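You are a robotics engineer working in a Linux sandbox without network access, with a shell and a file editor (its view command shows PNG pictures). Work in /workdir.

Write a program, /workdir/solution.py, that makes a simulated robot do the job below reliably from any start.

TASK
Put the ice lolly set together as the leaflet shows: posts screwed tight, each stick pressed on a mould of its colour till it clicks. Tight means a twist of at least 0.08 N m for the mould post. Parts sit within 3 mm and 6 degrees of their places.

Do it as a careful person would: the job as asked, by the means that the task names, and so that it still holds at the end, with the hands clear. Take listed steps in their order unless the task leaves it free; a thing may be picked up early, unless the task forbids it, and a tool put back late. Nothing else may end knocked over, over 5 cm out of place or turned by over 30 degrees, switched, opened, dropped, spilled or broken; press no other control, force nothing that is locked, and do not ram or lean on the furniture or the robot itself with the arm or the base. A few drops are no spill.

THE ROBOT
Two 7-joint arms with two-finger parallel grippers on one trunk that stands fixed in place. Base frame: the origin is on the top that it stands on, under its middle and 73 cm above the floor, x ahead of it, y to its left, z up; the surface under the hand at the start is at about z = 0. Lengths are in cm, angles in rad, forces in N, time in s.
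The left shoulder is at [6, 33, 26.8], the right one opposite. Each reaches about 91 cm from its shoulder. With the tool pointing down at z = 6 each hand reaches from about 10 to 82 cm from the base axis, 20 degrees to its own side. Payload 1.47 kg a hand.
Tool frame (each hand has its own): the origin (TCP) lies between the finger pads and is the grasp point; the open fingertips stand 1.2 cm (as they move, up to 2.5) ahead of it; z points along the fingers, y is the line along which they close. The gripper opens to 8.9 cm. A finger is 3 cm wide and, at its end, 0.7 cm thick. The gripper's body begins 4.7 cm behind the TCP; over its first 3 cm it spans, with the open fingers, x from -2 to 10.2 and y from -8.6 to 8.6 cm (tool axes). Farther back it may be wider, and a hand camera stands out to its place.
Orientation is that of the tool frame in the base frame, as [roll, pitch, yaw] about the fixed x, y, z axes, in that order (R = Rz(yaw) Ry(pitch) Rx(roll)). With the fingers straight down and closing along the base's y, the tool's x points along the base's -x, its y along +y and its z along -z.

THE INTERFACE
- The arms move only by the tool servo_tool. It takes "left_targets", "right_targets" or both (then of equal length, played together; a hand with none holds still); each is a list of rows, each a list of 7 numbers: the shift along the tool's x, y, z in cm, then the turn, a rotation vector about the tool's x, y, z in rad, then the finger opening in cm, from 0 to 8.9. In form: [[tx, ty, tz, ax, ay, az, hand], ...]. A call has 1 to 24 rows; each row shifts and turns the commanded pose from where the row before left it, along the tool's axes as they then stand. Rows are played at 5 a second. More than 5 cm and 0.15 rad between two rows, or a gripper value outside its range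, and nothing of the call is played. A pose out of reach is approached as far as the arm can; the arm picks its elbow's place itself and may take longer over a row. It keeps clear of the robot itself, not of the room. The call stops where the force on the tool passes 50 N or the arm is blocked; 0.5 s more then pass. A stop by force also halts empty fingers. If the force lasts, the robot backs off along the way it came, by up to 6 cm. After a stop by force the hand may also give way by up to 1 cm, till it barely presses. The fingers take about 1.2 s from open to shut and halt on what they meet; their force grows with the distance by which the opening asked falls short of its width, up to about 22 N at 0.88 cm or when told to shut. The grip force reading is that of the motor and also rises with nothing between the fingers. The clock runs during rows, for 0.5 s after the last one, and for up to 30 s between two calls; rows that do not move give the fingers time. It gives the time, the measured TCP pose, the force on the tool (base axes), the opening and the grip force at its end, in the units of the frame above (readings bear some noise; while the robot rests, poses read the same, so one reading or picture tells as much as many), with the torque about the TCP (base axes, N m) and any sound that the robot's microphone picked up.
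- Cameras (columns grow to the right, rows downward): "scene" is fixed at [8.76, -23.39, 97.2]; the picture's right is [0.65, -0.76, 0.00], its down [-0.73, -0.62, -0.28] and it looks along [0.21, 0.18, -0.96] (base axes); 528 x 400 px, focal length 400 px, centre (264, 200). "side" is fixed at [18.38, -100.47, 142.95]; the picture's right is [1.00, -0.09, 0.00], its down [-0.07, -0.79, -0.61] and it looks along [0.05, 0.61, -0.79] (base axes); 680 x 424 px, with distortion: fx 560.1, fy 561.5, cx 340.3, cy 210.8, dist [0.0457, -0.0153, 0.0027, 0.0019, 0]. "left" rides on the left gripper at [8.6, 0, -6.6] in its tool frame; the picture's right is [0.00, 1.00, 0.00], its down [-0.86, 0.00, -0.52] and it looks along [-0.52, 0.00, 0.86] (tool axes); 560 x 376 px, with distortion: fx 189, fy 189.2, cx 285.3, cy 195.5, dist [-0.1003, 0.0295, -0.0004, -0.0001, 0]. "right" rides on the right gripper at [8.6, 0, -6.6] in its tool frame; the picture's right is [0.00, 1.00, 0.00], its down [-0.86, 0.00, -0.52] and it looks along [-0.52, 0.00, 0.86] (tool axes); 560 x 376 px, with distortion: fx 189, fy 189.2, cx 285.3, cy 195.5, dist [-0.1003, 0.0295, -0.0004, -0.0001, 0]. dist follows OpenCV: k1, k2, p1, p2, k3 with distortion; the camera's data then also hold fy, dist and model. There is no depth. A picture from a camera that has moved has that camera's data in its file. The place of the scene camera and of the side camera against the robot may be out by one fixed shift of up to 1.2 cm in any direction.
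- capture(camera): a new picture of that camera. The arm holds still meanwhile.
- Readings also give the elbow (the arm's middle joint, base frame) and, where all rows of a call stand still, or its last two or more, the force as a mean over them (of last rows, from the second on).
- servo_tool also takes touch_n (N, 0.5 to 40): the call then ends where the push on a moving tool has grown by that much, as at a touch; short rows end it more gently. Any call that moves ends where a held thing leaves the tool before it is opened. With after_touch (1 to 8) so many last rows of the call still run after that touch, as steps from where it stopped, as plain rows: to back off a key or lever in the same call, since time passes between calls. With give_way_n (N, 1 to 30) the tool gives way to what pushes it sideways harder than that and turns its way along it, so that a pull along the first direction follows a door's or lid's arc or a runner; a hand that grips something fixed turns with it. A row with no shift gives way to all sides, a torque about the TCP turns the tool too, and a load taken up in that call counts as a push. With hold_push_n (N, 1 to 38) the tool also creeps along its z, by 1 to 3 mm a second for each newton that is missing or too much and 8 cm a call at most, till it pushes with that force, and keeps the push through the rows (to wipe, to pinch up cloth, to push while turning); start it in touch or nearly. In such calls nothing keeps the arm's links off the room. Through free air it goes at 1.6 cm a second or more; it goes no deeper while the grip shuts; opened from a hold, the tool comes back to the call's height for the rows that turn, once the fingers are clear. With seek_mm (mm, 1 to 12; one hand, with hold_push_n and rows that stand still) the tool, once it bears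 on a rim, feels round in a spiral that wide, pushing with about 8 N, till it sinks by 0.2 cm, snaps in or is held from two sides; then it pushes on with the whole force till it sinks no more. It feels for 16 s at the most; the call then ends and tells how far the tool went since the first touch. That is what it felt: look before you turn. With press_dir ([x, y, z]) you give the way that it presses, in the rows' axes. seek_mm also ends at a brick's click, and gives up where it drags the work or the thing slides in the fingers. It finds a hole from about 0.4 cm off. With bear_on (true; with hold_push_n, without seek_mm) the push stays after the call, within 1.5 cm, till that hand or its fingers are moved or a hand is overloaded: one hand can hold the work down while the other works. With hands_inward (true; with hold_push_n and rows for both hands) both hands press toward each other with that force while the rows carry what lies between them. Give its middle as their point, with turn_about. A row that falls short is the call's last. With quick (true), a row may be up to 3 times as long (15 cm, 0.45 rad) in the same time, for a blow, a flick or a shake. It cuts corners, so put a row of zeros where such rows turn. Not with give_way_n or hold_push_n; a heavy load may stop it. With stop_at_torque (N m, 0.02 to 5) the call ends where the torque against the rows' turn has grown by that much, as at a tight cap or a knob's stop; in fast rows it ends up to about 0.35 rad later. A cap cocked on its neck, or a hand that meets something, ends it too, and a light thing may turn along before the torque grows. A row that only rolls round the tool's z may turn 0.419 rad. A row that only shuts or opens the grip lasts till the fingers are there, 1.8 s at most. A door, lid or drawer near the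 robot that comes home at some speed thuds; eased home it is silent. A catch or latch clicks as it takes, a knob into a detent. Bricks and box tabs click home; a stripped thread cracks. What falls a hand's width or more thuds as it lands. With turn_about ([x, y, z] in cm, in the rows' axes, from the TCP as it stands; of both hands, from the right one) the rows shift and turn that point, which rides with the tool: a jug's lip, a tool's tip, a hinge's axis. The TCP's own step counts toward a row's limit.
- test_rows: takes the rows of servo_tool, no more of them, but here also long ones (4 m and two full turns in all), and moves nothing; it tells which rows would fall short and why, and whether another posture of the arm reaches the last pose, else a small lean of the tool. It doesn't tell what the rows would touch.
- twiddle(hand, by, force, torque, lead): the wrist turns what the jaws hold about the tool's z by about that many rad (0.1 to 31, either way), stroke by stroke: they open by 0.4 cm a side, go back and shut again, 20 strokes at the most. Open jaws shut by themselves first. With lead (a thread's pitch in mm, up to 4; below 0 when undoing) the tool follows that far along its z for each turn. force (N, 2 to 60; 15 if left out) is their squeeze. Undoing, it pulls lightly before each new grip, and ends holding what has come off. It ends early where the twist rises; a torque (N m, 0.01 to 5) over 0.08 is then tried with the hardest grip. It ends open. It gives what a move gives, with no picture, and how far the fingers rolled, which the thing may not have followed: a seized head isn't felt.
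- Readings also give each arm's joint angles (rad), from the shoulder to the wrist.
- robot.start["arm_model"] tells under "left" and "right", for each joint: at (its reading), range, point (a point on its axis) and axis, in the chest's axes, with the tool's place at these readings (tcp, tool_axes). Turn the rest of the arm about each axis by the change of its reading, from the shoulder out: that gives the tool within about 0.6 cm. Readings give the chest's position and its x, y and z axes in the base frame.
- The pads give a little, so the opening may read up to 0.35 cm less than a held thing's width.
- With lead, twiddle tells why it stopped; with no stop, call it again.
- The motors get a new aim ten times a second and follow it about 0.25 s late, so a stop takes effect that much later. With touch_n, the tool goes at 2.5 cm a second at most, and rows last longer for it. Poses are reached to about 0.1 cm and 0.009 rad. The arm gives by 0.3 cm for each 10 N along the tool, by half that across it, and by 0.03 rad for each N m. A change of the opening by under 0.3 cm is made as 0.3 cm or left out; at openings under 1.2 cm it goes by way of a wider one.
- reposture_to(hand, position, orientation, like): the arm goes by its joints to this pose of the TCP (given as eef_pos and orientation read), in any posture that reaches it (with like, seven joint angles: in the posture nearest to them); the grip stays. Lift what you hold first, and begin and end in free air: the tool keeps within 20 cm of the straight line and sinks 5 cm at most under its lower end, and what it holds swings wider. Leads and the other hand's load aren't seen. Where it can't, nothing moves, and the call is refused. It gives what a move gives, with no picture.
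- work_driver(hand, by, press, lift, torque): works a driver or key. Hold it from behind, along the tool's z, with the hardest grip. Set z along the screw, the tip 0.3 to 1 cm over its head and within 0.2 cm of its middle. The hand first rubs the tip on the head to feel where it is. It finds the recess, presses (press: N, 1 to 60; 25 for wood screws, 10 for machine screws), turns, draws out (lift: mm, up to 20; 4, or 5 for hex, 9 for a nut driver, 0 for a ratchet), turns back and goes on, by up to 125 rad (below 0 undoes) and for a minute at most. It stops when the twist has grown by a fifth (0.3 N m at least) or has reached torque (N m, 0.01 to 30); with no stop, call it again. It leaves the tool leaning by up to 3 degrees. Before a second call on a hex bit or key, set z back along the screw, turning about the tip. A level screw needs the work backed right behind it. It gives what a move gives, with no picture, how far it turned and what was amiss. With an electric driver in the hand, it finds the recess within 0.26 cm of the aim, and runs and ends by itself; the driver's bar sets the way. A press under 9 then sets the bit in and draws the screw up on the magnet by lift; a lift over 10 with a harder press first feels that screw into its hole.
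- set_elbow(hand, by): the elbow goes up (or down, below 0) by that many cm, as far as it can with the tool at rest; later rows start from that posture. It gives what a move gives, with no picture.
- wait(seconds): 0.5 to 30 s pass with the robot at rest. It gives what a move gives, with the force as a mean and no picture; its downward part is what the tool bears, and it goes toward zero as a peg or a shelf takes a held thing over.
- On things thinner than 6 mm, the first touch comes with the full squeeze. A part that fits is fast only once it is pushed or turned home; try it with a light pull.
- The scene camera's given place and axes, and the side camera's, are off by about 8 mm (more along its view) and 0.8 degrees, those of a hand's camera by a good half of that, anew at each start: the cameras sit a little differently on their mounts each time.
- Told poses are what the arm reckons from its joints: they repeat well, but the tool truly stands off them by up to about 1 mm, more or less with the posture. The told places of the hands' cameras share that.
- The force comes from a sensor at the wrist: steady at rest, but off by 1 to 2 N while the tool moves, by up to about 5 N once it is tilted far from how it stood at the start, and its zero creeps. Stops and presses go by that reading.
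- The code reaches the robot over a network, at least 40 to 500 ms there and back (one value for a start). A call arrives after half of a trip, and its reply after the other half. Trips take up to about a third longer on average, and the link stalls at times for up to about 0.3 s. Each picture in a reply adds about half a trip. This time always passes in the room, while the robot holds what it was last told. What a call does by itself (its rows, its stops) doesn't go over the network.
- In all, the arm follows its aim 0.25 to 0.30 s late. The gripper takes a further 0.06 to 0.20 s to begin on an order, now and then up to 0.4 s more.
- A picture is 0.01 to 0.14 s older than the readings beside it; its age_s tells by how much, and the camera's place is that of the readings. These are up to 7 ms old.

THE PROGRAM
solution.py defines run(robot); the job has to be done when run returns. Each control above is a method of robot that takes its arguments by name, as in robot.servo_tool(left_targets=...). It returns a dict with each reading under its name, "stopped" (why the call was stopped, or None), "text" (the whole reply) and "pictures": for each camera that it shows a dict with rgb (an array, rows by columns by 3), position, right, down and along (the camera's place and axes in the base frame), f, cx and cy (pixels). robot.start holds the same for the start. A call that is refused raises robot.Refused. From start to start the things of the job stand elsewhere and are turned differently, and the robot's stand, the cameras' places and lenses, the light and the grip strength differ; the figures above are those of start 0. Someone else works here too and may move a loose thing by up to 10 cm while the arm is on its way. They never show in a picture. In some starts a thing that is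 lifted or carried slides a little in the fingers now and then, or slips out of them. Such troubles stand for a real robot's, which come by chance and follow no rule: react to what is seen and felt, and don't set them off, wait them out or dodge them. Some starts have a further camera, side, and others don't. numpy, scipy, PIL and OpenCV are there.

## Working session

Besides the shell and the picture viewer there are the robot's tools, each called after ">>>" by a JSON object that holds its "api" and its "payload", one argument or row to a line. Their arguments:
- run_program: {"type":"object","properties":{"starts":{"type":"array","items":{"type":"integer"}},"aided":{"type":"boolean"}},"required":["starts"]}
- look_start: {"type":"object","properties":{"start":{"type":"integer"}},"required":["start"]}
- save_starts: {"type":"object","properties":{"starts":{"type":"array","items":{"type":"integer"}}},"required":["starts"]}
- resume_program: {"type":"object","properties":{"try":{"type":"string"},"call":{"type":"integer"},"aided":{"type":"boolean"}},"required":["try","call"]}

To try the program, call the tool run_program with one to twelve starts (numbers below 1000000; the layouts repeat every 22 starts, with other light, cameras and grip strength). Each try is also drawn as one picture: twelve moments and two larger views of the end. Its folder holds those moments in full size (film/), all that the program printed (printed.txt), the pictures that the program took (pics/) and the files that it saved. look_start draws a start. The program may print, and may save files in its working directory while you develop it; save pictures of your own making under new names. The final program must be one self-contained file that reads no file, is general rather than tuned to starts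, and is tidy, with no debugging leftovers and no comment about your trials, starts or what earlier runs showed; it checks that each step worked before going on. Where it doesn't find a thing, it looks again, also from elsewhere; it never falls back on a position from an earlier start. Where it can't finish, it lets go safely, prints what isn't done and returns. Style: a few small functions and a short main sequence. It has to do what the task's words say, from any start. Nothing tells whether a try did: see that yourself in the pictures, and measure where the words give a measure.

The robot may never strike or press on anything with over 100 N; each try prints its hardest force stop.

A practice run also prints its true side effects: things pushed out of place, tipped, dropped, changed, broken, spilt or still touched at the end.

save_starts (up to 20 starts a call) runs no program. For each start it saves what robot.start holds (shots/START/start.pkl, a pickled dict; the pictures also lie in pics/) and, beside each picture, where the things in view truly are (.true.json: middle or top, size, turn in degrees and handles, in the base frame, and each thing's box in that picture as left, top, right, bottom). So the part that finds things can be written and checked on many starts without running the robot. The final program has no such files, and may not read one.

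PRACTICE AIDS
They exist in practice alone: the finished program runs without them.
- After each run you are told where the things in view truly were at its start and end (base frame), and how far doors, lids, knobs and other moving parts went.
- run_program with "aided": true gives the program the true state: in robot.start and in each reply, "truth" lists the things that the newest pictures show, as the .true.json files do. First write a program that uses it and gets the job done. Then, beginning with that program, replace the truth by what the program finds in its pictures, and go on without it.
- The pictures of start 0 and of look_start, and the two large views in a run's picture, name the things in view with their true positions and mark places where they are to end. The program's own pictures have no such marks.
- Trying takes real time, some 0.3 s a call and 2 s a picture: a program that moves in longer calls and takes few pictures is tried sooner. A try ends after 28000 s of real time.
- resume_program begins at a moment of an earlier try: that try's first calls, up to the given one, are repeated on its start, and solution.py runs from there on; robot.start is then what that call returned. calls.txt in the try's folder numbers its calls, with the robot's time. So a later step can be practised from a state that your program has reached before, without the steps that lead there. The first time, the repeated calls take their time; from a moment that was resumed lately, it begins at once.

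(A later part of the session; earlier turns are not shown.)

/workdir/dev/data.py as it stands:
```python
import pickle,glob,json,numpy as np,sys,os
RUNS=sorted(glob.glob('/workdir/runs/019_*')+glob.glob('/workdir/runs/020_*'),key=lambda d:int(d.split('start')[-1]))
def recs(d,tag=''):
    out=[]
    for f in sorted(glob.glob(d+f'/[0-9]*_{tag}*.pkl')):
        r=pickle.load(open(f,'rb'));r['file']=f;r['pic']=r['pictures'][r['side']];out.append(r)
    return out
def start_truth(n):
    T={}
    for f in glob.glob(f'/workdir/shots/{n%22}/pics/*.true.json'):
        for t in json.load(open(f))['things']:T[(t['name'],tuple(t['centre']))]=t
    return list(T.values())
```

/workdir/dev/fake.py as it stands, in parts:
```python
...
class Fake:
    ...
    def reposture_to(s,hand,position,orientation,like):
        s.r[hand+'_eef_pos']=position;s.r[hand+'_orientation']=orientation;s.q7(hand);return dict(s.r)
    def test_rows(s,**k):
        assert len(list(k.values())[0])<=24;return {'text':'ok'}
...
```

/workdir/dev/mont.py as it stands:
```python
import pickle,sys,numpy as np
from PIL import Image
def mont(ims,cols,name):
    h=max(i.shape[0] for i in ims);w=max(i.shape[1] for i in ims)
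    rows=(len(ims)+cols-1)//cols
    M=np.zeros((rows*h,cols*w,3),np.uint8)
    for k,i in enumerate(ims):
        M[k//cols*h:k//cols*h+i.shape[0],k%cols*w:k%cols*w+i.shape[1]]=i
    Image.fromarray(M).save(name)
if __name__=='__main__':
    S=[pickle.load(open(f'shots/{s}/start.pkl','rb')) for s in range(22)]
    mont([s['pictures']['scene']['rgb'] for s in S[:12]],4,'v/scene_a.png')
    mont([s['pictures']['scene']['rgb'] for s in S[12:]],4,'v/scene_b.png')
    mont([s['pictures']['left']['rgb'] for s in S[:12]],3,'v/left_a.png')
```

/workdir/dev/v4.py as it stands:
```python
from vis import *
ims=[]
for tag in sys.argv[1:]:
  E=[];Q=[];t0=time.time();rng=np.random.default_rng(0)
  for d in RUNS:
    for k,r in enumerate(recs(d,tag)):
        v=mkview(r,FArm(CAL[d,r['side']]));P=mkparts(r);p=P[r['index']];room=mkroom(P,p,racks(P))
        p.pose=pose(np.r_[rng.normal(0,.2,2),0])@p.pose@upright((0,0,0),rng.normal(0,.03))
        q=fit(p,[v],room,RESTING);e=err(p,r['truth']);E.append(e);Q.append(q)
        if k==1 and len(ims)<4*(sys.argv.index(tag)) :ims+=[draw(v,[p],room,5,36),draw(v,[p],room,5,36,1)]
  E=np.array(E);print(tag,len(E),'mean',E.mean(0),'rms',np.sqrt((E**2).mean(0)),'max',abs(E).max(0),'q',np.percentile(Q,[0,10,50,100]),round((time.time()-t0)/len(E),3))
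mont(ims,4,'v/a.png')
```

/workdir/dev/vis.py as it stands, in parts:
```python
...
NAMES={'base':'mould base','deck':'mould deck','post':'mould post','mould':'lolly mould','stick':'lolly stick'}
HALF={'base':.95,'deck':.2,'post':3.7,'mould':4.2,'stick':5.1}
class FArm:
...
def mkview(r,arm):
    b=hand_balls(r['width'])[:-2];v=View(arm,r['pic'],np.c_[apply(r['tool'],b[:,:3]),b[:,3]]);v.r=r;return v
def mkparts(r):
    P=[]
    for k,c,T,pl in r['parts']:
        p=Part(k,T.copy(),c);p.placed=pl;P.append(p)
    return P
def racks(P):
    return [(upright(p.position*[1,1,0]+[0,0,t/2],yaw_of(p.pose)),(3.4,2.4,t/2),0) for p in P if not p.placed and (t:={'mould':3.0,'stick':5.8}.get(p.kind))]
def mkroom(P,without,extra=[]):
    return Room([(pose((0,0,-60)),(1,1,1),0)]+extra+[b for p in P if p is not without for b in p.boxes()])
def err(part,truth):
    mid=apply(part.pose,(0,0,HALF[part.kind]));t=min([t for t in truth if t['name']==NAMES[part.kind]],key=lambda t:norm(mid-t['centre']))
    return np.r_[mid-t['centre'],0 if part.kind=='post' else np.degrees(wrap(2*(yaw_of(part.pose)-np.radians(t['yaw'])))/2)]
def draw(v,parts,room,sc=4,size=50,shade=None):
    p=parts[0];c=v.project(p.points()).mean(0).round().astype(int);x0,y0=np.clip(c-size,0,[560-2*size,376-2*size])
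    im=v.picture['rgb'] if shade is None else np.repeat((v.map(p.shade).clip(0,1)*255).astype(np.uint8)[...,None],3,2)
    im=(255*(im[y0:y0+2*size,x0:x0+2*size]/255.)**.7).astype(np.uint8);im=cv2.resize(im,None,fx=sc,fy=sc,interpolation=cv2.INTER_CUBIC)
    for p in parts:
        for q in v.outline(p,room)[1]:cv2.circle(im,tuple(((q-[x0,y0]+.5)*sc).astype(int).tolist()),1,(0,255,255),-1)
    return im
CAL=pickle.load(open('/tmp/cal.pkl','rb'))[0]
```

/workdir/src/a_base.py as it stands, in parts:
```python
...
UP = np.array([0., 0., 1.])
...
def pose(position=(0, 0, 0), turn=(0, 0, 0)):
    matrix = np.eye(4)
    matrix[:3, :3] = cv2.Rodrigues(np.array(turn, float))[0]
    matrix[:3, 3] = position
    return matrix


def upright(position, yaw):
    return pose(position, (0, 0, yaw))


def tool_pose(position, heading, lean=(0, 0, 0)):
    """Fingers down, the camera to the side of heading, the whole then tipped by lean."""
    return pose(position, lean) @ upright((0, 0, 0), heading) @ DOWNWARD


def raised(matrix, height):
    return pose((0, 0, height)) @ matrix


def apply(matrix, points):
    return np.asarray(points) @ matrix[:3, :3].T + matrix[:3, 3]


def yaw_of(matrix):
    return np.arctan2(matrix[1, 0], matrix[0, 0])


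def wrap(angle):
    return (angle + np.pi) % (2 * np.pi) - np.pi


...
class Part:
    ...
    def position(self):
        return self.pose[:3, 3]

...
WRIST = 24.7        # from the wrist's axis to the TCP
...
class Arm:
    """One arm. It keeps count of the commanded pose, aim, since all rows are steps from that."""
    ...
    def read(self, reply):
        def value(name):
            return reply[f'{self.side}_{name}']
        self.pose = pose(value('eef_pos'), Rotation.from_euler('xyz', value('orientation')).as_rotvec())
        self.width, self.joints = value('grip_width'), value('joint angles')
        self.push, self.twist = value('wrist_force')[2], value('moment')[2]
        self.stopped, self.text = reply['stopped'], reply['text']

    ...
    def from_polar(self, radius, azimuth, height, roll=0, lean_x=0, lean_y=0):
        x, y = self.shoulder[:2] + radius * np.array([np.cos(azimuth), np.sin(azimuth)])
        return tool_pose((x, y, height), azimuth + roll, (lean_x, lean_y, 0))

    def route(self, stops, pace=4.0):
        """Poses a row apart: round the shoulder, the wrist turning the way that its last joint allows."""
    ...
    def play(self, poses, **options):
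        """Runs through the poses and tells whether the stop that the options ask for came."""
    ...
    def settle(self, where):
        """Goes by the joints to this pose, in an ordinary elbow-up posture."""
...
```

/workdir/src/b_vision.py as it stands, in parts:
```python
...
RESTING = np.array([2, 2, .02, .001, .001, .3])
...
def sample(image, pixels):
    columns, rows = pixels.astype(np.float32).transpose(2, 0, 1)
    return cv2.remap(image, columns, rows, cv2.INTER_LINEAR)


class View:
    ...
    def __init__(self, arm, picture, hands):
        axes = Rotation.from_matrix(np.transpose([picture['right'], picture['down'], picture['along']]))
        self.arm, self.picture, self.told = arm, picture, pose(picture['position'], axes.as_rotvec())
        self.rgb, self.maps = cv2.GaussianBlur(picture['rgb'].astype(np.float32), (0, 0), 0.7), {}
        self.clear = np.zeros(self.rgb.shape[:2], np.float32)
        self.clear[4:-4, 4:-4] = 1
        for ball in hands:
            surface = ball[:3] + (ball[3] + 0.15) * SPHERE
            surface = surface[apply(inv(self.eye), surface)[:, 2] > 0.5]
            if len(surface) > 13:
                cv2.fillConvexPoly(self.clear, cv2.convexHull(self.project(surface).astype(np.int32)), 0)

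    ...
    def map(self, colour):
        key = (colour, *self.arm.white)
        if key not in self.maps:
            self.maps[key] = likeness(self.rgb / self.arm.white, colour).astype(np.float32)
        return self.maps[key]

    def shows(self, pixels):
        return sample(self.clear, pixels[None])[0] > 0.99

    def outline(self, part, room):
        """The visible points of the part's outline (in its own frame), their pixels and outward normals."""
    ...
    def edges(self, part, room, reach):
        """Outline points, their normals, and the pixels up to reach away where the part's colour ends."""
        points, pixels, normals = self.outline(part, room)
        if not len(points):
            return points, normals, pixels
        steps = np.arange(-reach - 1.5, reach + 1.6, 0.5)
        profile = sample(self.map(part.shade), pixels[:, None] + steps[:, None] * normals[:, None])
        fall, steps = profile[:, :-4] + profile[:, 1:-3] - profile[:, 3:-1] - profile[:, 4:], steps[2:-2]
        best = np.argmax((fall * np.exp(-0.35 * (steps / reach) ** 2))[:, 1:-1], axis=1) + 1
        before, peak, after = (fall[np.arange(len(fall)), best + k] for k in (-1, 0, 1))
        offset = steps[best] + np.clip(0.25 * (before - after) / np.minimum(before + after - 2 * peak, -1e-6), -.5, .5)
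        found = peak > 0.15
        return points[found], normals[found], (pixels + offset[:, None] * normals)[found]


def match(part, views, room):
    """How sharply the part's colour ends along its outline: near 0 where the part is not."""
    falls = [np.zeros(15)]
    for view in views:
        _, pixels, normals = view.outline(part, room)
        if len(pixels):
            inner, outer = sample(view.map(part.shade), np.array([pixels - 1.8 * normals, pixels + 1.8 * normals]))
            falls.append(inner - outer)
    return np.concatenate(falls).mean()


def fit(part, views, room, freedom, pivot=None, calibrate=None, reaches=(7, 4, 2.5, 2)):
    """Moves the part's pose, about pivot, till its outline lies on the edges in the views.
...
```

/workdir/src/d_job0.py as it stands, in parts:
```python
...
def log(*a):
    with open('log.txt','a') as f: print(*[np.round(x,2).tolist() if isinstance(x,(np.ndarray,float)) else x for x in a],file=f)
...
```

View /workdir/v/a.png

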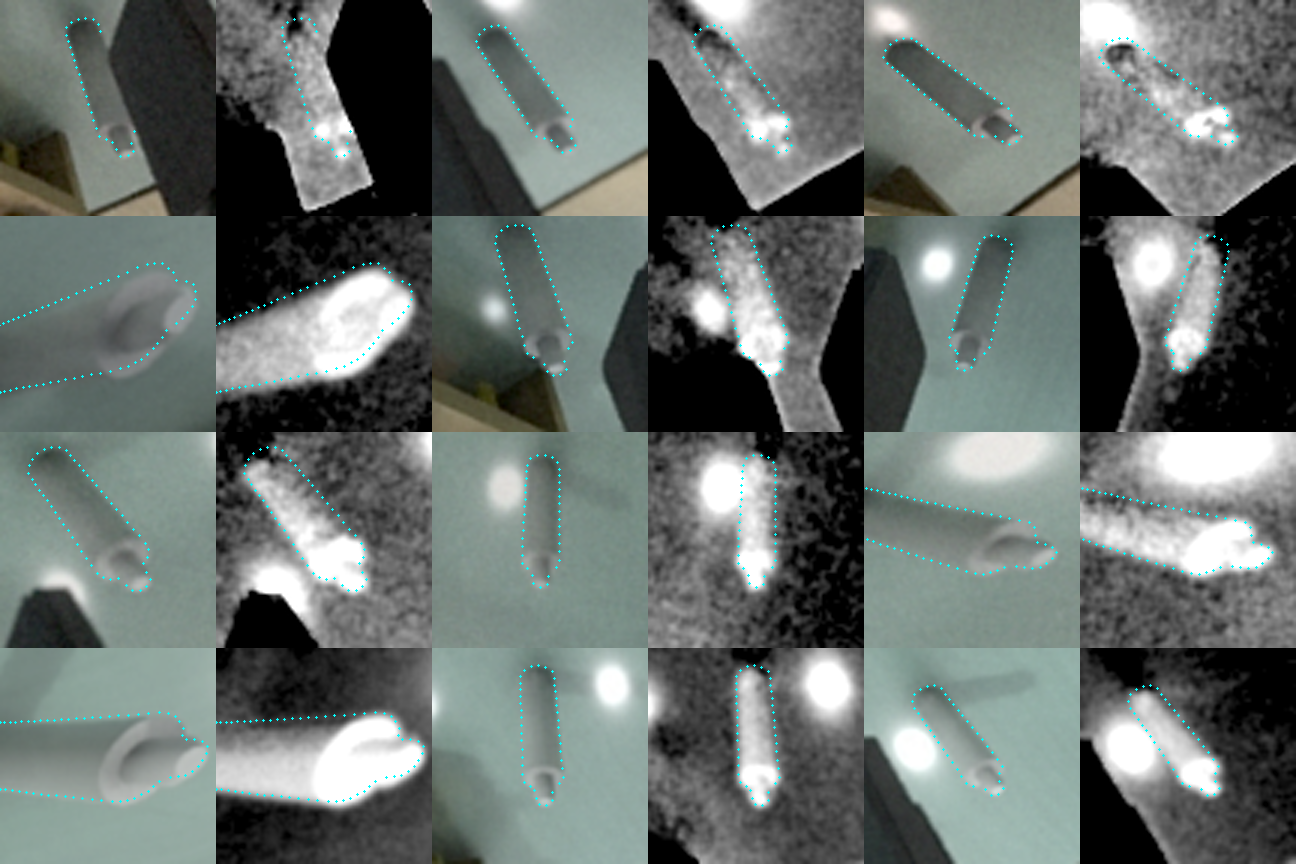

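```bash
cd /workdir && python - <<'E'
s=open('src/b_vision.py').read()
s=s.replace('''    def shows(self, pixels):''','''    def fall(self, colour, inner, outer):
        """How much more the inner pixels look like the colour than the outer ones."""
        fall = sample(self.map(colour), inner) - sample(self.map(colour), outer)
        if colour == 'grey':            # in glare a post differs from the table in brightness alone
            fall += np.minimum(2 * abs(sample(self.light, inner) - sample(self.light, outer)), 0.5)
        return fall

    def shows(self, pixels):''')
s=s.replace('''        self.clear = np.zeros(self.rgb.shape[:2], np.float32)
''','''        self.light = np.log(self.rgb.sum(2) + 30)
        self.clear = np.zeros_like(self.light)
''')
s=s.replace('''        steps = np.arange(-reach - 1.5, reach + 1.6, 0.5)
        profile = sample(self.map(part.shade), pixels[:, None] + steps[:, None] * normals[:, None])
        fall, steps = profile[:, :-4] + profile[:, 1:-3] - profile[:, 3:-1] - profile[:, 4:], steps[2:-2]
''','''        steps, outward = np.arange(-reach - 0.5, reach + 0.6, 0.5), normals[:, None]
        line = pixels[:, None] + steps[:, None] * outward
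        fall = sum(self.fall(part.shade, line - by * outward, line + by * outward) for by in (0.5, 1))
''')
s=s.replace('''            inner, outer = sample(view.map(part.shade), np.array([pixels - 1.8 * normals, pixels + 1.8 * normals]))
            falls.append(inner - outer)
''','''            falls.append(view.fall(part.shade, pixels[None] - 1.8 * normals, pixels[None] + 1.8 * normals)[0])
''')
open('src/b_vision.py','w').write(s)
E
python dev/v4.py pre_post pre_mould pre_stick pre_deck
cat > dev/v8.py <<'E'
from vis import *
# support fits
rng=np.random.default_rng(0)
for tag,kind,fr in [('over_post','base',RESTING),('done_post','base',RESTING),('pre_deck','base',RESTING),('lifted_deck','base',RESTING),('over_deck','base',RESTING),('done_deck','deck',RESTING),('pre_mould','deck',RESTING),('over_mould','deck',RESTING),('done_mould','deck',RESTING),('steady','deck',RESTING),('over_stick','deck',RESTING),('done_stick','deck',RESTING)]:
  E=[];Q=[];N=[]
  for d in RUNS:
    for k,r in enumerate(recs(d,tag)):
        if not any(t['name']==NAMES[kind] for t in r['truth']):continue
        v=mkview(r,FArm(CAL[d,r['side']]));P=mkparts(r);p=[q for q in P if q.kind==kind][0]
        if tag.startswith(('over','lifted')):
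            h=P[r['index']];ts=[t for t in r['truth'] if t['name']==NAMES[h.kind]]
            if ts:
                t=min(ts,key=lambda t:norm(r['tool'][:3,3]+r['tool'][:3,2]*3-t['centre']));h.pose=upright(np.array(t['centre'])-HALF[h.kind]*UP,np.radians(t['yaw']));h.placed=True
        room=mkroom(P,p,racks(P))
        if tag=='done_post':
            po=P[r['index']].position
            pv=pose(po);
        t=[t for t in r['truth'] if t['name']==NAMES[kind]][0]
        p.pose=upright([*t['centre'][:2],p.position[2]],yaw_of(p.pose)+wrap(2*(np.radians(t['yaw'])-yaw_of(p.pose)))/2)
        p.pose=pose(np.r_[rng.normal(0,.2,2),0])@p.pose@upright((0,0,0),rng.normal(0,.02))
        q=fit(p,[v],room,fr);e=err(p,r['truth']);E.append(e);Q.append(q);N.append(len(v.outline(p,room)[0]))
  E=np.array(E);print(tag,kind,len(E),'mean',E.mean(0),'rms',np.sqrt((E**2).mean(0)),'max',abs(E).max(0),'q',np.percentile(Q,[0,10,50,100]),'n',np.percentile(N,[0,10,50]))
E
python dev/v8.py
```

```text
pre_post 28 mean [ 0.01 -0.05 -0.    0.  ] rms [0.06 0.08 0.   0.  ] max [0.13 0.28 0.   0.  ] q [0.47 0.59 0.79 0.98] 0.02
pre_mould 63 mean [ 0.   -0.04  0.   -0.02] rms [0.06 0.1  0.   1.41] max [0.16 0.24 0.   5.76] q [0.33 0.59 0.64 0.73] 0.02
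pre_stick 46 mean [-0.01 -0.03  0.    0.09] rms [0.04 0.1  0.   0.58] max [0.09 0.24 0.   1.34] q [0.57 0.64 0.69 0.77] 0.019
pre_deck 14 mean [-0.   -0.01  0.    0.01] rms [0.06 0.05 0.01 0.29] max [0.12 0.08 0.01 0.58] q [0.71 0.78 0.89 0.94] 0.043
over_post base 28 mean [ 0.01  0.01 -0.02  0.03] rms [0.07 0.1  0.03 0.28] max [0.16 0.22 0.05 0.71] q [0.49 0.52 0.63 0.8 ] n [ 83.  111.8 171. ]
done_post base 28 mean [ 0.03 -0.01 -0.04  0.03] rms [0.08 0.11 0.04 0.3 ] max [0.19 0.24 0.05 0.69] q [0.48 0.61 0.67 0.84] n [ 80.  122.3 162.5]
pre_deck base 14 mean [-0.09  0.01 -0.04  0.01] rms [0.1  0.12 0.04 0.42] max [0.17 0.2  0.05 0.8 ] q [0.45 0.48 0.61 0.73] n [ 81.  112.1 183.5]
lifted_deck base 14 mean [-0.16  0.07 -0.05  0.16] rms [0.18 0.15 0.05 0.45] max [0.26 0.31 0.05 0.79] q [0.46 0.58 0.81 0.86] n [ 81.   87.6 104. ]
over_deck base 14 mean [ 0.02 -0.02 -0.05 -0.68] rms [0.22 0.21 0.05 1.24] max [0.55 0.47 0.05 3.36] q [0. 0. 0. 0.] n [0. 0. 0.]
done_deck deck 14 mean [-0.01 -0.01  0.01  0.01] rms [0.05 0.06 0.01 0.23] max [0.13 0.12 0.01 0.59] q [0.69 0.71 0.77 0.86] n [317.  322.6 327.5]
pre_mould deck 63 mean [-0.01 -0.05  0.   -0.04] rms [0.16 0.29 0.   0.88] max [0.68 1.58 0.01 4.07] q [0.   0.   0.36 0.85] n [ 0.  0. 24.]
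over_mould deck 57 mean [-0.01 -0.01  0.   -0.11] rms [0.05 0.07 0.   0.23] max [0.12 0.16 0.01 0.49] q [0.45 0.5  0.62 0.8 ] n [112.  117.6 216. ]
done_mould deck 57 mean [-0.01 -0.04  0.   -0.11] rms [0.05 0.1  0.   0.22] max [0.13 0.35 0.01 0.45] q [0.42 0.56 0.65 0.84] n [108.  126.6 214. ]
steady deck 8 mean [-1.13  0.34 -0.    0.89] rms [1.49 0.6  0.   2.16] max [3.09 1.32 0.   3.84] q [-0.   -0.    0.01  0.08] n [66.  73.7 96. ]
over_stick deck 46 mean [-0.   -0.08  0.    0.02] rms [0.12 0.23 0.   0.31] max [0.66 1.37 0.   0.8 ] q [0.22 0.23 0.37 0.65] n [ 77. 105. 167.]
done_stick deck 46 mean [-0.02 -0.03  0.    0.05] rms [0.07 0.08 0.   0.3 ] max [0.17 0.25 0.   0.57] q [0.17 0.25 0.36 0.64] n [ 85.  104.  175.5]
```

```bash
cd /workdir && cat > dev/v9.py <<'E'
from vis import *
rng=np.random.default_rng(0);ims=[]
for tag in ['over_post','over_deck','over_mould','over_stick']:
  E=[];Q=[];N=[];F=[];G=[];c=0
  for d in RUNS:
    for k,r in enumerate(recs(d,tag)):
        v=mkview(r,FArm(CAL[d,r['side']]));P=mkparts(r);h=P[r['index']];ts=[t for t in r['truth'] if t['name']==NAMES[h.kind]]
        t=min(ts,key=lambda t:norm(r['tool'][:3,3]+r['tool'][:3,2]*3-t['centre']));T=upright(np.array(t['centre'])-HALF[h.kind]*UP,np.radians(t['yaw']));h.placed=True
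        if t['tilt']>1:continue
        tool=r['tool'];h.pose=tool@pose([rng.normal(0,.15),0,rng.normal(0,.3)],(0,rng.normal(0,.03),0))@inv(tool)@T
        room=mkroom(P,h,racks(P));key={'post':(0,0,0),'deck':(9.9,0,0),'mould':(0,0,0),'stick':(0,0,6)}[h.kind]
        e0=tool[:3,:3].T@(apply(h.pose,key)-apply(T,key))
        q=fit(h,[v],room,np.array([.15,.05,1,.005,.05,.005]),pivot=tool);Q.append(q);N.append(len(v.outline(h,room)[0]))
        E.append(tool[:3,:3].T@(apply(h.pose,key)-apply(T,key)));F.append(e0);G.append(np.degrees(np.arccos(h.pose[2,2])))
        if k==1-(h.kind=='deck') and c<4:c+=1;ims.append(draw(v,[h],room,2,80) if h.kind!='deck' else cv2.resize(draw(v,[h],room,1,180),(320,320)))
  E=np.array(E);F=np.array(F);print(tag,len(E),'before',np.sqrt((F**2).mean(0)),'mean',E.mean(0),'rms',np.sqrt((E**2).mean(0)),'max',abs(E).max(0),'tilt',np.percentile(G,[50,100]),'q',np.percentile(Q,[0,10,50,100]),'n',np.percentile(N,[0,10,50]))
mont(ims,4,'v/a.png')
E
python dev/v9.py
```

```text
over_post 28 before [0.25 0.   0.25] mean [-0.16 -0.01  0.05] rms [0.19 0.05 0.15] max [0.33 0.11 0.27] tilt [1.27 3.86] q [0.28 0.46 0.57 0.81] n [40.  41.7 46. ]
over_deck 14 before [0.18 0.   0.3 ] mean [ 0.02  0.01 -0.09] rms [0.06 0.04 0.1 ] max [0.16 0.07 0.16] tilt [0.25 0.71] q [0.54 0.57 0.62 0.73] n [242. 248. 258.]
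over_mould 56 before [0.31 0.   0.34] mean [-0.33 -0.01  0.15] rms [0.36 0.06 0.28] max [0.7  0.15 1.  ] tilt [1.53 6.54] q [0.22 0.43 0.57 0.7 ] n [43. 50. 53.]
over_stick 46 before [0.17 0.   0.29] mean [-0.1   0.    0.12] rms [0.16 0.03 0.23] max [0.51 0.09 0.79] tilt [0.97 5.09] q [0.33 0.38 0.43 0.63] n [23. 39. 45.]
```

View /workdir/v/a.png

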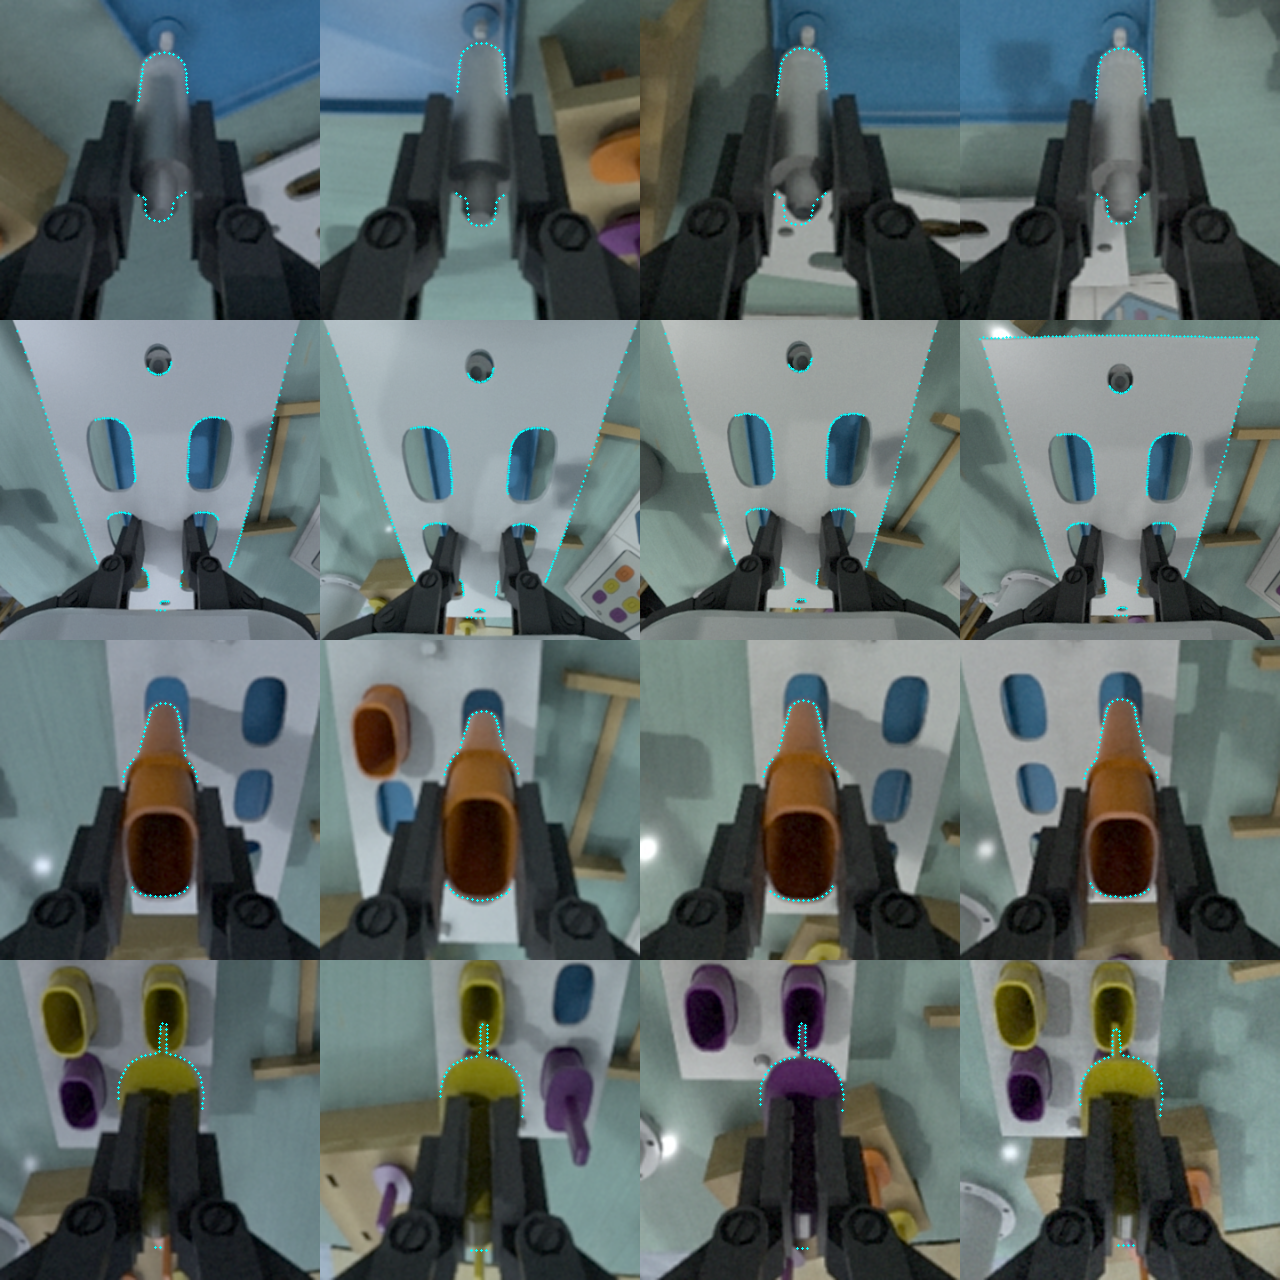

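```bash
cd /workdir && python - <<'E'
import glob,re,numpy as np
from collections import defaultdict
D=defaultdict(list)
for f in sorted(glob.glob('runs/019_*/log.txt')+glob.glob('runs/020_*/log.txt')):
    kind=None;big=[]
    for l in open(f):
        if l.startswith('plan'):kind=[k for k in('post','deck','mould','stick') if k in l][0]
        m=re.search(r'in hand (\S+) shift \[(.*)\] tilt (\S+)',l)
        if m:
            s=[float(x) for x in m[2].split(',')];D[kind].append(s+[float(m[3])])
            if max(map(abs,s))>.17 or float(m[3])>1: big.append((kind,s,m[3]))
    print(f.split('/')[1],big)
for k,v in D.items():
    v=np.array(v);print(k,len(v),np.round(np.median(v,0),2),np.round(v.std(0),2))
E
sed -n 1,60p runs/020_start0/log.txt | cut -c1-170
```

```text
020_start0 [('stick', [0.13, -0.07, 0.51], '1')]
020_start10 []
020_start13 [('mould', [0.01, -0.0, -0.28], '3')]
020_start14 []
020_start17 []
020_start2 [('deck', [0.06, 0.0, 0.54], '0'), ('mould', [0.02, -0.11, -0.29], '1'), ('mould', [0.0, -0.02, -0.23], '0')]
020_start20 [('post', [-0.06, 0.01, 0.23], '0')]
020_start3 []
020_start4 [('mould', [-0.0, 0.03, -0.21], '0'), ('stick', [0.05, -0.06, 0.32], '0')]
020_start5 [('deck', [-0.03, -0.02, 0.5], '1')]
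020_start7 []
020_start8 []
post 24 [-0.    0.01 -0.03  0.  ] [0.04 0.04 0.06 0.48]
deck 12 [-0.01  0.01  0.    0.  ] [0.05 0.01 0.2  0.28]
mould 46 [ 0.    0.   -0.02  0.  ] [0.06 0.04 0.08 0.6 ]
stick 35 [0.02 0.   0.   0.  ] [0.06 0.05 0.11 0.48]
['base', 'deck', 'mould', 'mould', 'mould', 'mould', 'mould', 'mould', 'post', 'post', 'stick', 'stick', 'stick', 'stick', 'stick', 'stick']
t t: 73.7 post
plan post right cost 0.64 width 1.9 [63.51, 0.98, 6.5, 1.48, 0.0, -0.0] [47.69, 1.08, 7.35, 1.46, 0.0, -0.0] 288
   gripped 1.88 0.1 [0.05, 0.04, 0.08]
   in hand 1.88 shift [-0.03, -0.03, -0.03] tilt 0
   touch 1.03
   seek 0.45 stopped in row 4 (right hand): it sank and bears again, or is held from two sides; the commanded pose is now the measured one
   span 2.0 r 47.93
   stroke 3.44 f 6.1 5.1 m -0.02 0.01 [28.77, 9.3, 7.73] False
   stroke 7.44 f 6.4 4.2 m -0.01 0.02 [28.79, 9.26, 7.56] False
   stroke 11.45 f 5.9 3.7 m -0.01 0.0 [28.78, 9.28, 7.45] False
   stroke 15.45 f 6.2 3.2 m -0.01 0.01 [28.76, 9.29, 7.35] False
   stroke 15.99 f 6.2 5.5 m -0.02 0.02 [28.77, 9.28, 7.3] False
   stroke 18.77 f 13.2 0.1 m 0.0 -0.04 [28.77, 9.41, 7.22] True
   stroke 18.82 f 11.5 -0.1 m -0.03 -0.02 [28.79, 9.48, 7.17] True
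   DIFF done_post base by [0.7, 0.5, 0.05] yaw 3.0 tilt 0
t t: 155.6 post
plan post right cost 0.36 width 1.9 [33.95, 0.47, 6.5, 1.62, 0.0, -0.0] [31.72, 0.8, 7.3, 1.79, 0.0, -0.0] 144
   gripped 1.92 0.2 [0.14, 0.07, 0.09]
   in hand 1.92 shift [-0.08, 0.06, -0.09] tilt 1
   touch 0.54
   span 2.0 r 31.72
   stroke 3.79 f 7.2 6.9 m 0.01 0.0 [28.21, -10.2, 7.73] False
   stroke 7.79 f 6.9 4.6 m 0.01 0.02 [28.21, -10.27, 7.6] False
   stroke 11.79 f 7.0 4.8 m 0.01 0.02 [28.21, -10.26, 7.48] False
   stroke 15.78 f 7.1 3.8 m 0.0 0.02 [28.16, -10.22, 7.32] False
   stroke 16.0 f 7.2 7.3 m 0.0 0.0 [28.21, -10.27, 7.3] False
   stroke 18.92 f 16.2 0.1 m -0.01 0.0 [28.28, -10.09, 7.16] True
   stroke 19.77 f 13.0 8.2 m 0.11 0.18 [28.33, -10.11, 6.9] False
   stroke 19.92 f 16.5 0.4 m 0.01 0.01 [28.35, -10.07, 7.09] True
   DIFF done_post base by [0.8, 0.1, 0.05] yaw -2.0 tilt 0
t t: 247.7 deck
plan deck right cost 0.03 width 2.9 [48.44, 0.71, 3.47, 0.9, 0.0, -0.0] [40.15, 0.95, 8.47, 0.55, 0.0, -0.0] 4
   gripped 2.8 1.1 [0.02, -0.04, 0.12]
   in hand 2.8 shift [-0.01, 0.01, -0.04] tilt 0
   seat True 0.06
t t: 269.0 yellow mould
plan yellow mould right cost 0.01 width 2.3 [62.98, 1.3, 9.64, 0.36, 0.0, -0.0] [38.86, 1.01, 10.44, 0.49, 0.0, -0.0] 176
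   gripped 2.28 0.3 [0.1, 0.05, 0.1]
   in hand 2.28 shift [-0.05, -0.01, 0.01] tilt 0
   seat True -0.02
t t: 291.9 orange mould
plan orange mould right cost 0.0 width 2.3 [54.61, 1.24, 9.64, 0.42, 0.0, -0.0] [44.01, 1.07, 10.44, 0.43, 0.0, -0.0] 208
   gripped 2.28 0.2 [0.05, 0.04, 0.08]
   in hand 2.28 shift [0.06, -0.03, 0.02] tilt 1
   seat True -0.01
t t: 313.2 orange mould
plan orange mould left cost 0.34 width 2.3 [23.3, -0.21, 9.64, 1.87, 0.0, -0.0] [38.32, -0.81, 10.44, 2.31, 0.0, -0.0] 100
   gripped 2.28 0.3 [-0.11, -0.08, 0.08]
   in hand 2.28 shift [0.01, 0.01, -0.03] tilt 1
   seat True 0.04
t t: 342.7 purple mould
plan purple mould left cost 0.03 width 2.3 [27.34, -0.53, 9.64, -0.95, 0.0, -0.0] [46.63, -0.99, 10.44, -0.65, 0.0, -0.0] 206
   gripped 2.28 0.4 [-0.07, -0.03, 0.06]
   in hand 2.28 shift [-0.05, -0.01, 0.04] tilt 0
   seat True -0.05
t t: 368.5 purple mould
plan purple mould left cost 0.08 width 2.3 [29.12, -0.15, 9.64, -1.34, 0.0, -0.0] [43.67, -1.08, 10.44, -0.56, 0.0, -0.0] 48
   gripped 2.28 0.6 [-0.02, 0.01, -0.08]
   in hand 2.28 shift [-0.1, 0.06, -0.12] tilt 0
```

```bash
cd /workdir && grep -h -B1 -A3 -E "^steady" runs/0{19,20}_*/log.txt | grep -E "steady|TEST|held|TROUBLE" | cut -c1-420; for s in 2 13 7 10 14 17 20; do echo == $s; grep -A3 TROUBLE runs/020_start$s/log.txt | head -8 | cut -c1-250; tail -3 runs/020_start$s/printed.txt | cut -c1-300; done; python - <<'E'
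import sys;sys.path.insert(0,'dev')
from data import *
for n in range(22):
    T=start_truth(n);b=[t for t in T if t['name']=='mould base'][0];d=[t for t in T if t['name']=='mould deck']
    ys=[t['centre'] for t in T if 'lolly' in t['name'] or 'post' in t['name']]
    print(n,b['centre'],b['yaw'],d[0]['centre'] if d else None,np.min(ys,0)[:2],np.max(ys,0)[:2],len(ys))
E
```

```text
steady True [33.44, -0.76, 9.32, 2.26, -0.9, 0.06] [0.716, -0.086, 0.187, 2.297, 0.033, 0.93, -0.752]
   held True 0.0 8.7 [0.471, -0.183, -0.136, 2.855, 1.435, 0.848, 0.609]
steady True [48.94, -1.21, 9.32, 2.73, -0.9, 0.05] [-0.024, -0.476, -0.707, 1.99, -0.307, 1.531, 0.796]
   held True 0.01 5.7 [0.953, 0.136, 0.185, 2.466, 2.225, 0.459, 0.527]
   TEST 17 left hand would fall short: row 13, 14, 15, 16, 17 (row 13: the arm would meet the robot's body; short by 0.4 cm and 0.105 rad; another posture of the arm reaches the last pose)
steady False [28.28, -0.95, 9.32, 2.58, -0.9, -0.05] [0.97, -0.225, 0.061, 2.445, 0.026, 0.918, -0.517]
steady True [38.68, -1.01, 9.32, 2.51, -0.9, 0.06] [-0.038, -0.459, -0.7, 1.981, -0.286, 1.518, 0.789]
   held True 0.01 7.6 [0.808, -0.11, -0.044, 2.779, 1.824, 0.675, 0.593]
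steady True [37.06, -0.88, 9.32, 2.22, -0.88, 0.2] [-0.545, -0.354, -0.332, 1.998, -0.113, 1.48, 1.707]
   held True 0.03 8.6 [0.258, -0.061, 0.236, 2.723, 1.445, 0.881, 0.62]
steady True [50.68, -1.05, 9.32, 2.42, -0.88, 0.17] [-0.037, -0.454, -0.705, 1.979, -0.283, 1.52, 0.775]
   held True 0.0 6.3 [0.819, 0.223, 0.044, 2.368, 1.712, 0.668, 0.712]
steady True [58.64, -1.24, 9.32, 2.79, -0.9, 0.02] [-0.035, -0.459, -0.696, 1.981, -0.291, 1.527, 0.775]
   held True -0.03 5.7 [1.077, 0.387, 0.152, 2.105, 2.232, 0.316, 0.606]
== 2
  File "solution.py", line 194, in play
    raise Trouble(f'the {self.side} arm was halted: {self.stopped or "out of reach"}')
<run_path>.Trouble: the left arm was halted: out of reach
== 13
TROUBLE orange mould the right arm was halted: out of reach
t: 316.3
left_eef_pos: [27.76, 63.87, 35.87]
left_orientation: [-3.136, -0.002, 1.454]
== 7
TROUBLE orange mould the orange mould is not in the fingers
t: 368.2
left_eef_pos: [27.94, 63.89, 35.82]
left_orientation: [-3.138, 0.007, 1.455]
  File "solution.py", line 583, in mishap
    raise Trouble('still holding')
<run_path>.Trouble: still holding
== 10
TROUBLE yellow mould the yellow mould is not in the fingers
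t: 341.8
left_eef_pos: [28.02, 63.9, 35.97]
left_orientation: [-3.138, 0.004, 1.436]
  File "solution.py", line 583, in mishap
    raise Trouble('still holding')
<run_path>.Trouble: still holding
== 14
TROUBLE yellow mould the yellow mould is not in the fingers
t: 310.7
left_eef_pos: [20.77, 29.39, 9.48]
left_orientation: [3.136, 0.0, -0.172]
  File "solution.py", line 583, in mishap
    raise Trouble('still holding')
<run_path>.Trouble: still holding
== 17
TROUBLE yellow mould the yellow mould is not in the fingers
t: 249.2
left_eef_pos: [17.73, 32.76, 9.99]
left_orientation: [3.135, 0.351, -0.263]
  File "solution.py", line 583, in mishap
    raise Trouble('still holding')
<run_path>.Trouble: still holding
== 20
TROUBLE yellow mould the yellow mould is not in the fingers
t: 284.3
left_eef_pos: [28.38, 63.94, 35.81]
left_orientation: [3.138, 0.0, 1.475]
  File "solution.py", line 583, in mishap
    raise Trouble('still holding')
<run_path>.Trouble: still holding
0 [27.8, -0.9, 1.0] -95.0 [42.8, -1.5, 2.2] [ 18.4 -34. ] [41.3 28.7] 14
1 [29.6, -0.7, 1.0] -88.0 [43.0, -1.0, 2.2] [ 15.8 -31. ] [43.7 27.5] 14
2 [22.7, -0.8, 1.0] -87.0 [39.0, -1.4, 2.2] [ 20.8 -30.7] [47.3 32.2] 14
3 [24.0, -10.3, 1.0] -87.0 [42.4, -12.9, 2.2] [ 14.9 -44.3] [42.5 22.8] 14
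4 [25.9, -5.5, 1.0] -104.0 [43.0, -1.0, 2.2] [ 20.9 -34.8] [43.7 26.9] 14
5 [26.5, -20.7, 1.0] -94.0 [41.3, -19.6, 2.2] [ 14.5 -51.4] [45.4 10.9] 14
6 [29.3, -23.4, 1.0] -90.0 [44.3, -22.8, 2.2] [ 15.1 -54.4] [48.9 10.8] 14
7 [22.7, -20.9, 1.0] -85.0 [41.6, -23.4, 2.2] [ 10.4 -48.8] [39.1  7.1] 14
8 [24.3, -32.7, 1.0] -102.0 [43.3, -31.0, 2.2] [ 13.3 -61.1] [47.4 -0.8] 14
9 [24.8, -11.9, 1.0] -80.0 [42.7, -9.1, 2.2] [ 12.9 -43.6] [44.5 19.6] 14
10 [22.5, -35.3, 1.0] -94.0 [37.3, -36.0, 2.2] [  4.  -64.2] [39.5 -6.6] 14
11 [22.1, -0.4, 1.0] -89.0 [41.3, -2.5, 2.2] [ 20.9 -32.9] [47.4 28.1] 14
12 [23.2, -33.7, 1.0] -60.0 [41.5, -29.2, 2.2] [ 11.2 -63.8] [43.9  2.6] 14
13 [22.7, -23.2, 1.0] -100.0 [40.8, -22.3, 2.2] [ 11.9 -51.7] [46.4 13.5] 14
14 [29.4, 0.5, 1.0] -92.0 [43.0, -1.0, 2.2] [ 19.1 -33.2] [47.1 29.4] 14
15 [27.5, -11.6, 1.0] -83.0 [42.6, -10.6, 2.2] [ 14.7 -42.2] [47.4 23.8] 14
16 [21.8, -10.2, 1.0] -82.0 [38.3, -9.5, 2.2] [ 13.2 -40.5] [46.4 21.2] 14
17 [24.6, 2.4, 1.0] -124.0 [43.8, 0.1, 2.2] [ 15.3 -34.7] [42.9 32.9] 14
18 [24.5, -12.7, 1.0] -85.0 [41.0, -12.7, 2.2] [ 13.  -42.8] [47.4 15.6] 14
19 [24.3, -0.8, 1.0] -90.0 [40.7, -1.0, 2.2] [ 19.9 -36.3] [44.7 28.6] 14
20 [23.9, 2.8, 1.0] -120.0 [43.4, -1.5, 2.2] [ 16.4 -37.3] [48.3 32.5] 14
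21 [24.6, -11.4, 1.0] -99.0 [42.4, -9.9, 2.2] [ 15.4 -42.4] [47.5 22.2] 14grep: runs/019_*/log.txt: No such file or directory
```

```bash
cd /workdir && cp solution.py /tmp/solution_aided.py && cat src/a_base.py > solution.py && cat >> solution.py <<'E'

def run(robot):
    L,R=Arm(robot,'left'),Arm(robot,'right')
    for arm in (L,R):
        arm.play([raised(arm.aim, h) for h in np.linspace(0, 37 - arm.aim[2, 3], 6)[1:]])
    L.settle(L.from_polar(38,0.95,36,0)); R.settle(R.from_polar(38,-0.95,36,0))
    print(L.joints)
    def test(stops):
        poses = L.route(stops)
        rows = L.rows(poses[::-(len(poses) // 24 + 1)][::-1])
        t=robot.test_rows(left_targets=rows)['text']
        return 'ok' if 'fall short' not in t else ('B' if 'body' in t else 'X')+('p' if 'another posture' in t else '')
    for up in (0,1):
      if up: L.read(robot.set_elbow(hand='left',by=-4)); print(L.joints)
      for x,y,a in ((22.7,-.8,93),(22.1,-.4,91),(21,1,100),(21,1,110),(20,3,90),(21.8,-10.2,98),(23.2,-33.7,120),(23.2,-35,130),(22.5,-35.3,86),(24.6,2.4,56)):
        deck=upright((x,y,7),np.radians(a));out=[]
        for lean in (.9,.75,.6):
            for turn in (0,-.25,.25):
                hold=deck@upright((10.15-2*abs(turn),0,.4),turn)@tool_pose((0,0,0),0,(0,lean,0))@pose((-1.5,0,-1.2))
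                out.append(test([raised(hold,8),hold]))
            out.append('|')
        print(x,y,a,*out)
E
```

```text
(no output)
```

>>> {"api": "run_program", "payload": {
  "starts": [2],
  "aided": true
}}

```text
start 2: the program ran to its end; ended at 23 s after 185 calls; force stops 0; side effects: none; picture: runs/021_start2/film.png
truly, at the start (base frame, cm): mould base middle [22.7, -0.8, 1.0], turned -87.0 degrees; mould deck middle [39.0, -1.4, 2.2], turned -102.0 degrees; lolly mould middle [24.0, 23.2, 4.8], turned -97.0 degrees; lolly mould middle [31.0, 31.4, 4.8], turned -97.0 degrees; lolly mould middle [25.0, 32.2, 4.8], turned -97.0 degrees; lolly mould middle [35.9, 21.8, 4.8], turned -97.0 degrees; lolly mould middle [37.0, 30.7, 4.8], turned -97.0 degrees; lolly mould middle [29.9, 22.5, 4.8], turned -97.0 degrees; mould post middle [42.2, 15.1, 3.7], turned 124.0 degrees; mould post middle [47.3, -19.0, 3.7], turned 70.0 degrees; lolly stick middle [34.5, -22.0, 5.9], turned -103.0 degrees; lolly stick middle [26.6, -29.3, 5.9], turned -103.0 degrees; lolly stick middle [32.4, -30.7, 5.9], turned -103.0 degrees; lolly stick middle [22.9, -19.2, 5.9], turned -103.0 degrees; lolly stick middle [20.8, -27.9, 5.9], turned -103.0 degrees; lolly stick middle [28.7, -20.6, 5.9], turned -103.0 degrees
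truly, at the end (base frame, cm): mould base middle [22.7, -0.8, 1.0], turned -87.0 degrees; mould deck middle [39.0, -1.4, 2.2], turned -102.0 degrees; lolly mould middle [24.0, 23.2, 4.8], turned -97.0 degrees; lolly mould middle [31.0, 31.4, 4.8], turned -97.0 degrees; lolly mould middle [25.0, 32.2, 4.8], turned -97.0 degrees; lolly mould middle [35.9, 21.8, 4.8], turned -97.0 degrees; lolly mould middle [37.0, 30.7, 4.8], turned -97.0 degrees; lolly mould middle [29.9, 22.5, 4.8], turned -97.0 degrees; mould post middle [42.2, 15.1, 3.7], turned 124.0 degrees; mould post middle [47.3, -19.0, 3.7], turned 70.0 degrees; lolly stick middle [34.5, -22.0, 5.9], turned -103.0 degrees; lolly stick middle [26.6, -29.3, 5.9], turned -103.0 degrees; lolly stick middle [32.4, -30.7, 5.9], turned -103.0 degrees; lolly stick middle [22.9, -19.2, 5.9], turned -103.0 degrees; lolly stick middle [20.8, -27.9, 5.9], turned -103.0 degrees; lolly stick middle [28.7, -20.6, 5.9], turned -103.0 degrees
[-0.923, -0.326, -0.021, 1.993, -0.01, 1.475, 0.009]
22.7 -0.8 93 Bp ok B | ok ok Xp | Bp ok Xp |
22.1 -0.4 91 Bp ok X | Bp ok Xp | Bp ok Xp |
21 1 100 X Xp X | X Xp X | Xp Bp Bp |
21 1 110 X X X | X Xp X | Xp Xp Xp |
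20 3 90 Xp ok X | Bp Bp X | Xp Bp Xp |
21.8 -10.2 98 ok ok ok | ok ok ok | ok ok ok |
23.2 -33.7 120 Xp Xp X | Xp Xp X | Xp Xp X |
23.2 -35 130 X X X | X X X | X X X |
22.5 -35.3 86 ok ok ok | ok ok ok | ok ok Xp |
24.6 2.4 56 ok ok ok | ok ok ok | ok ok ok |
[0.295, -0.632, -0.874, 1.965, -0.473, 1.611, 0.459]
22.7 -0.8 93 Bp ok X | ok ok Xp | ok ok Xp |
22.1 -0.4 91 Xp ok X | Bp ok Xp | ok ok Xp |
21 1 100 X Xp X | X Xp X | Bp Bp Bp |
21 1 110 X X X | X Xp X | Bp Bp Xp |
20 3 90 Xp ok X | Xp ok X | Xp ok Bp |
21.8 -10.2 98 ok ok ok | ok ok ok | ok ok ok |
23.2 -33.7 120 Xp Xp X | Xp Xp X | Xp Xp X |
23.2 -35 130 X X B | X X B | X X X |
22.5 -35.3 86 ok ok ok | ok ok ok | ok ok Xp |
24.6 2.4 56 ok ok ok | ok ok ok | ok ok ok |
```

```bash
cd /workdir && cat src/a_base.py > solution.py && cat >> solution.py <<'E'

def run(robot):
    L,R=Arm(robot,'left'),Arm(robot,'right')
    for arm in (L,R):
        arm.play([raised(arm.aim, h) for h in np.linspace(0, 37 - arm.aim[2, 3], 6)[1:]])
    L.settle(L.from_polar(38,0.95,36,0)); R.settle(R.from_polar(38,-0.95,36,0))
    def test(stops):
        poses = L.route(stops)
        rows = L.rows(poses[::-(len(poses) // 24 + 1)][::-1])
        t=robot.test_rows(left_targets=rows)['text']
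        return 'ok' if 'fall short' not in t else t[t.index('(')+1:].replace('another posture of the arm reaches the last pose','P').replace('the arm would meet the','')[:110]
    def H(x,y,a,lean,turn):
        return upright((x,y,7),np.radians(a))@upright((10.15-2*abs(turn),0,.4),turn)@tool_pose((0,0,0),0,(0,lean,0))@pose((-1.5,0,-1.2))
    C=((22.1,-.4,91),(21,1,100),(21,1,110),(23.2,-33.7,120),(23.2,-35,130))
    for c in C:
        hold=H(*c,.9,-.25);print(c,test([raised(hold,8),hold]))
    for c in C:
      for lean,turn in ((.9,-.25),(.7,-.25),(.5,-.25)):
        hold=H(*c,lean,turn);top=raised(hold,20);w=hold[:3,3]-WRIST*hold[:3,2]-L.shoulder
        like=[-float(np.arctan2(w[1],w[0])),0,0,2.5,1.8,.7,.6]
        try:
            L.read(robot.reposture_to(hand='left',position=top[:3,3].tolist(),like=like,orientation=Rotation.from_matrix(top[:3,:3]).as_euler('xyz').tolist()));L.aim=L.pose
        except robot.Refused as e:
            print(c,lean,'refused',str(e)[:100]);continue
        rows=L.rows([raised(hold,h) for h in (16,12,8,4,0)]);t=robot.test_rows(left_targets=rows)['text']
        print(c,lean,np.round(L.joints,1),'ok' if 'fall short' not in t else t[t.index('(')+1:][:150])
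E
```

```text
(no output)
```

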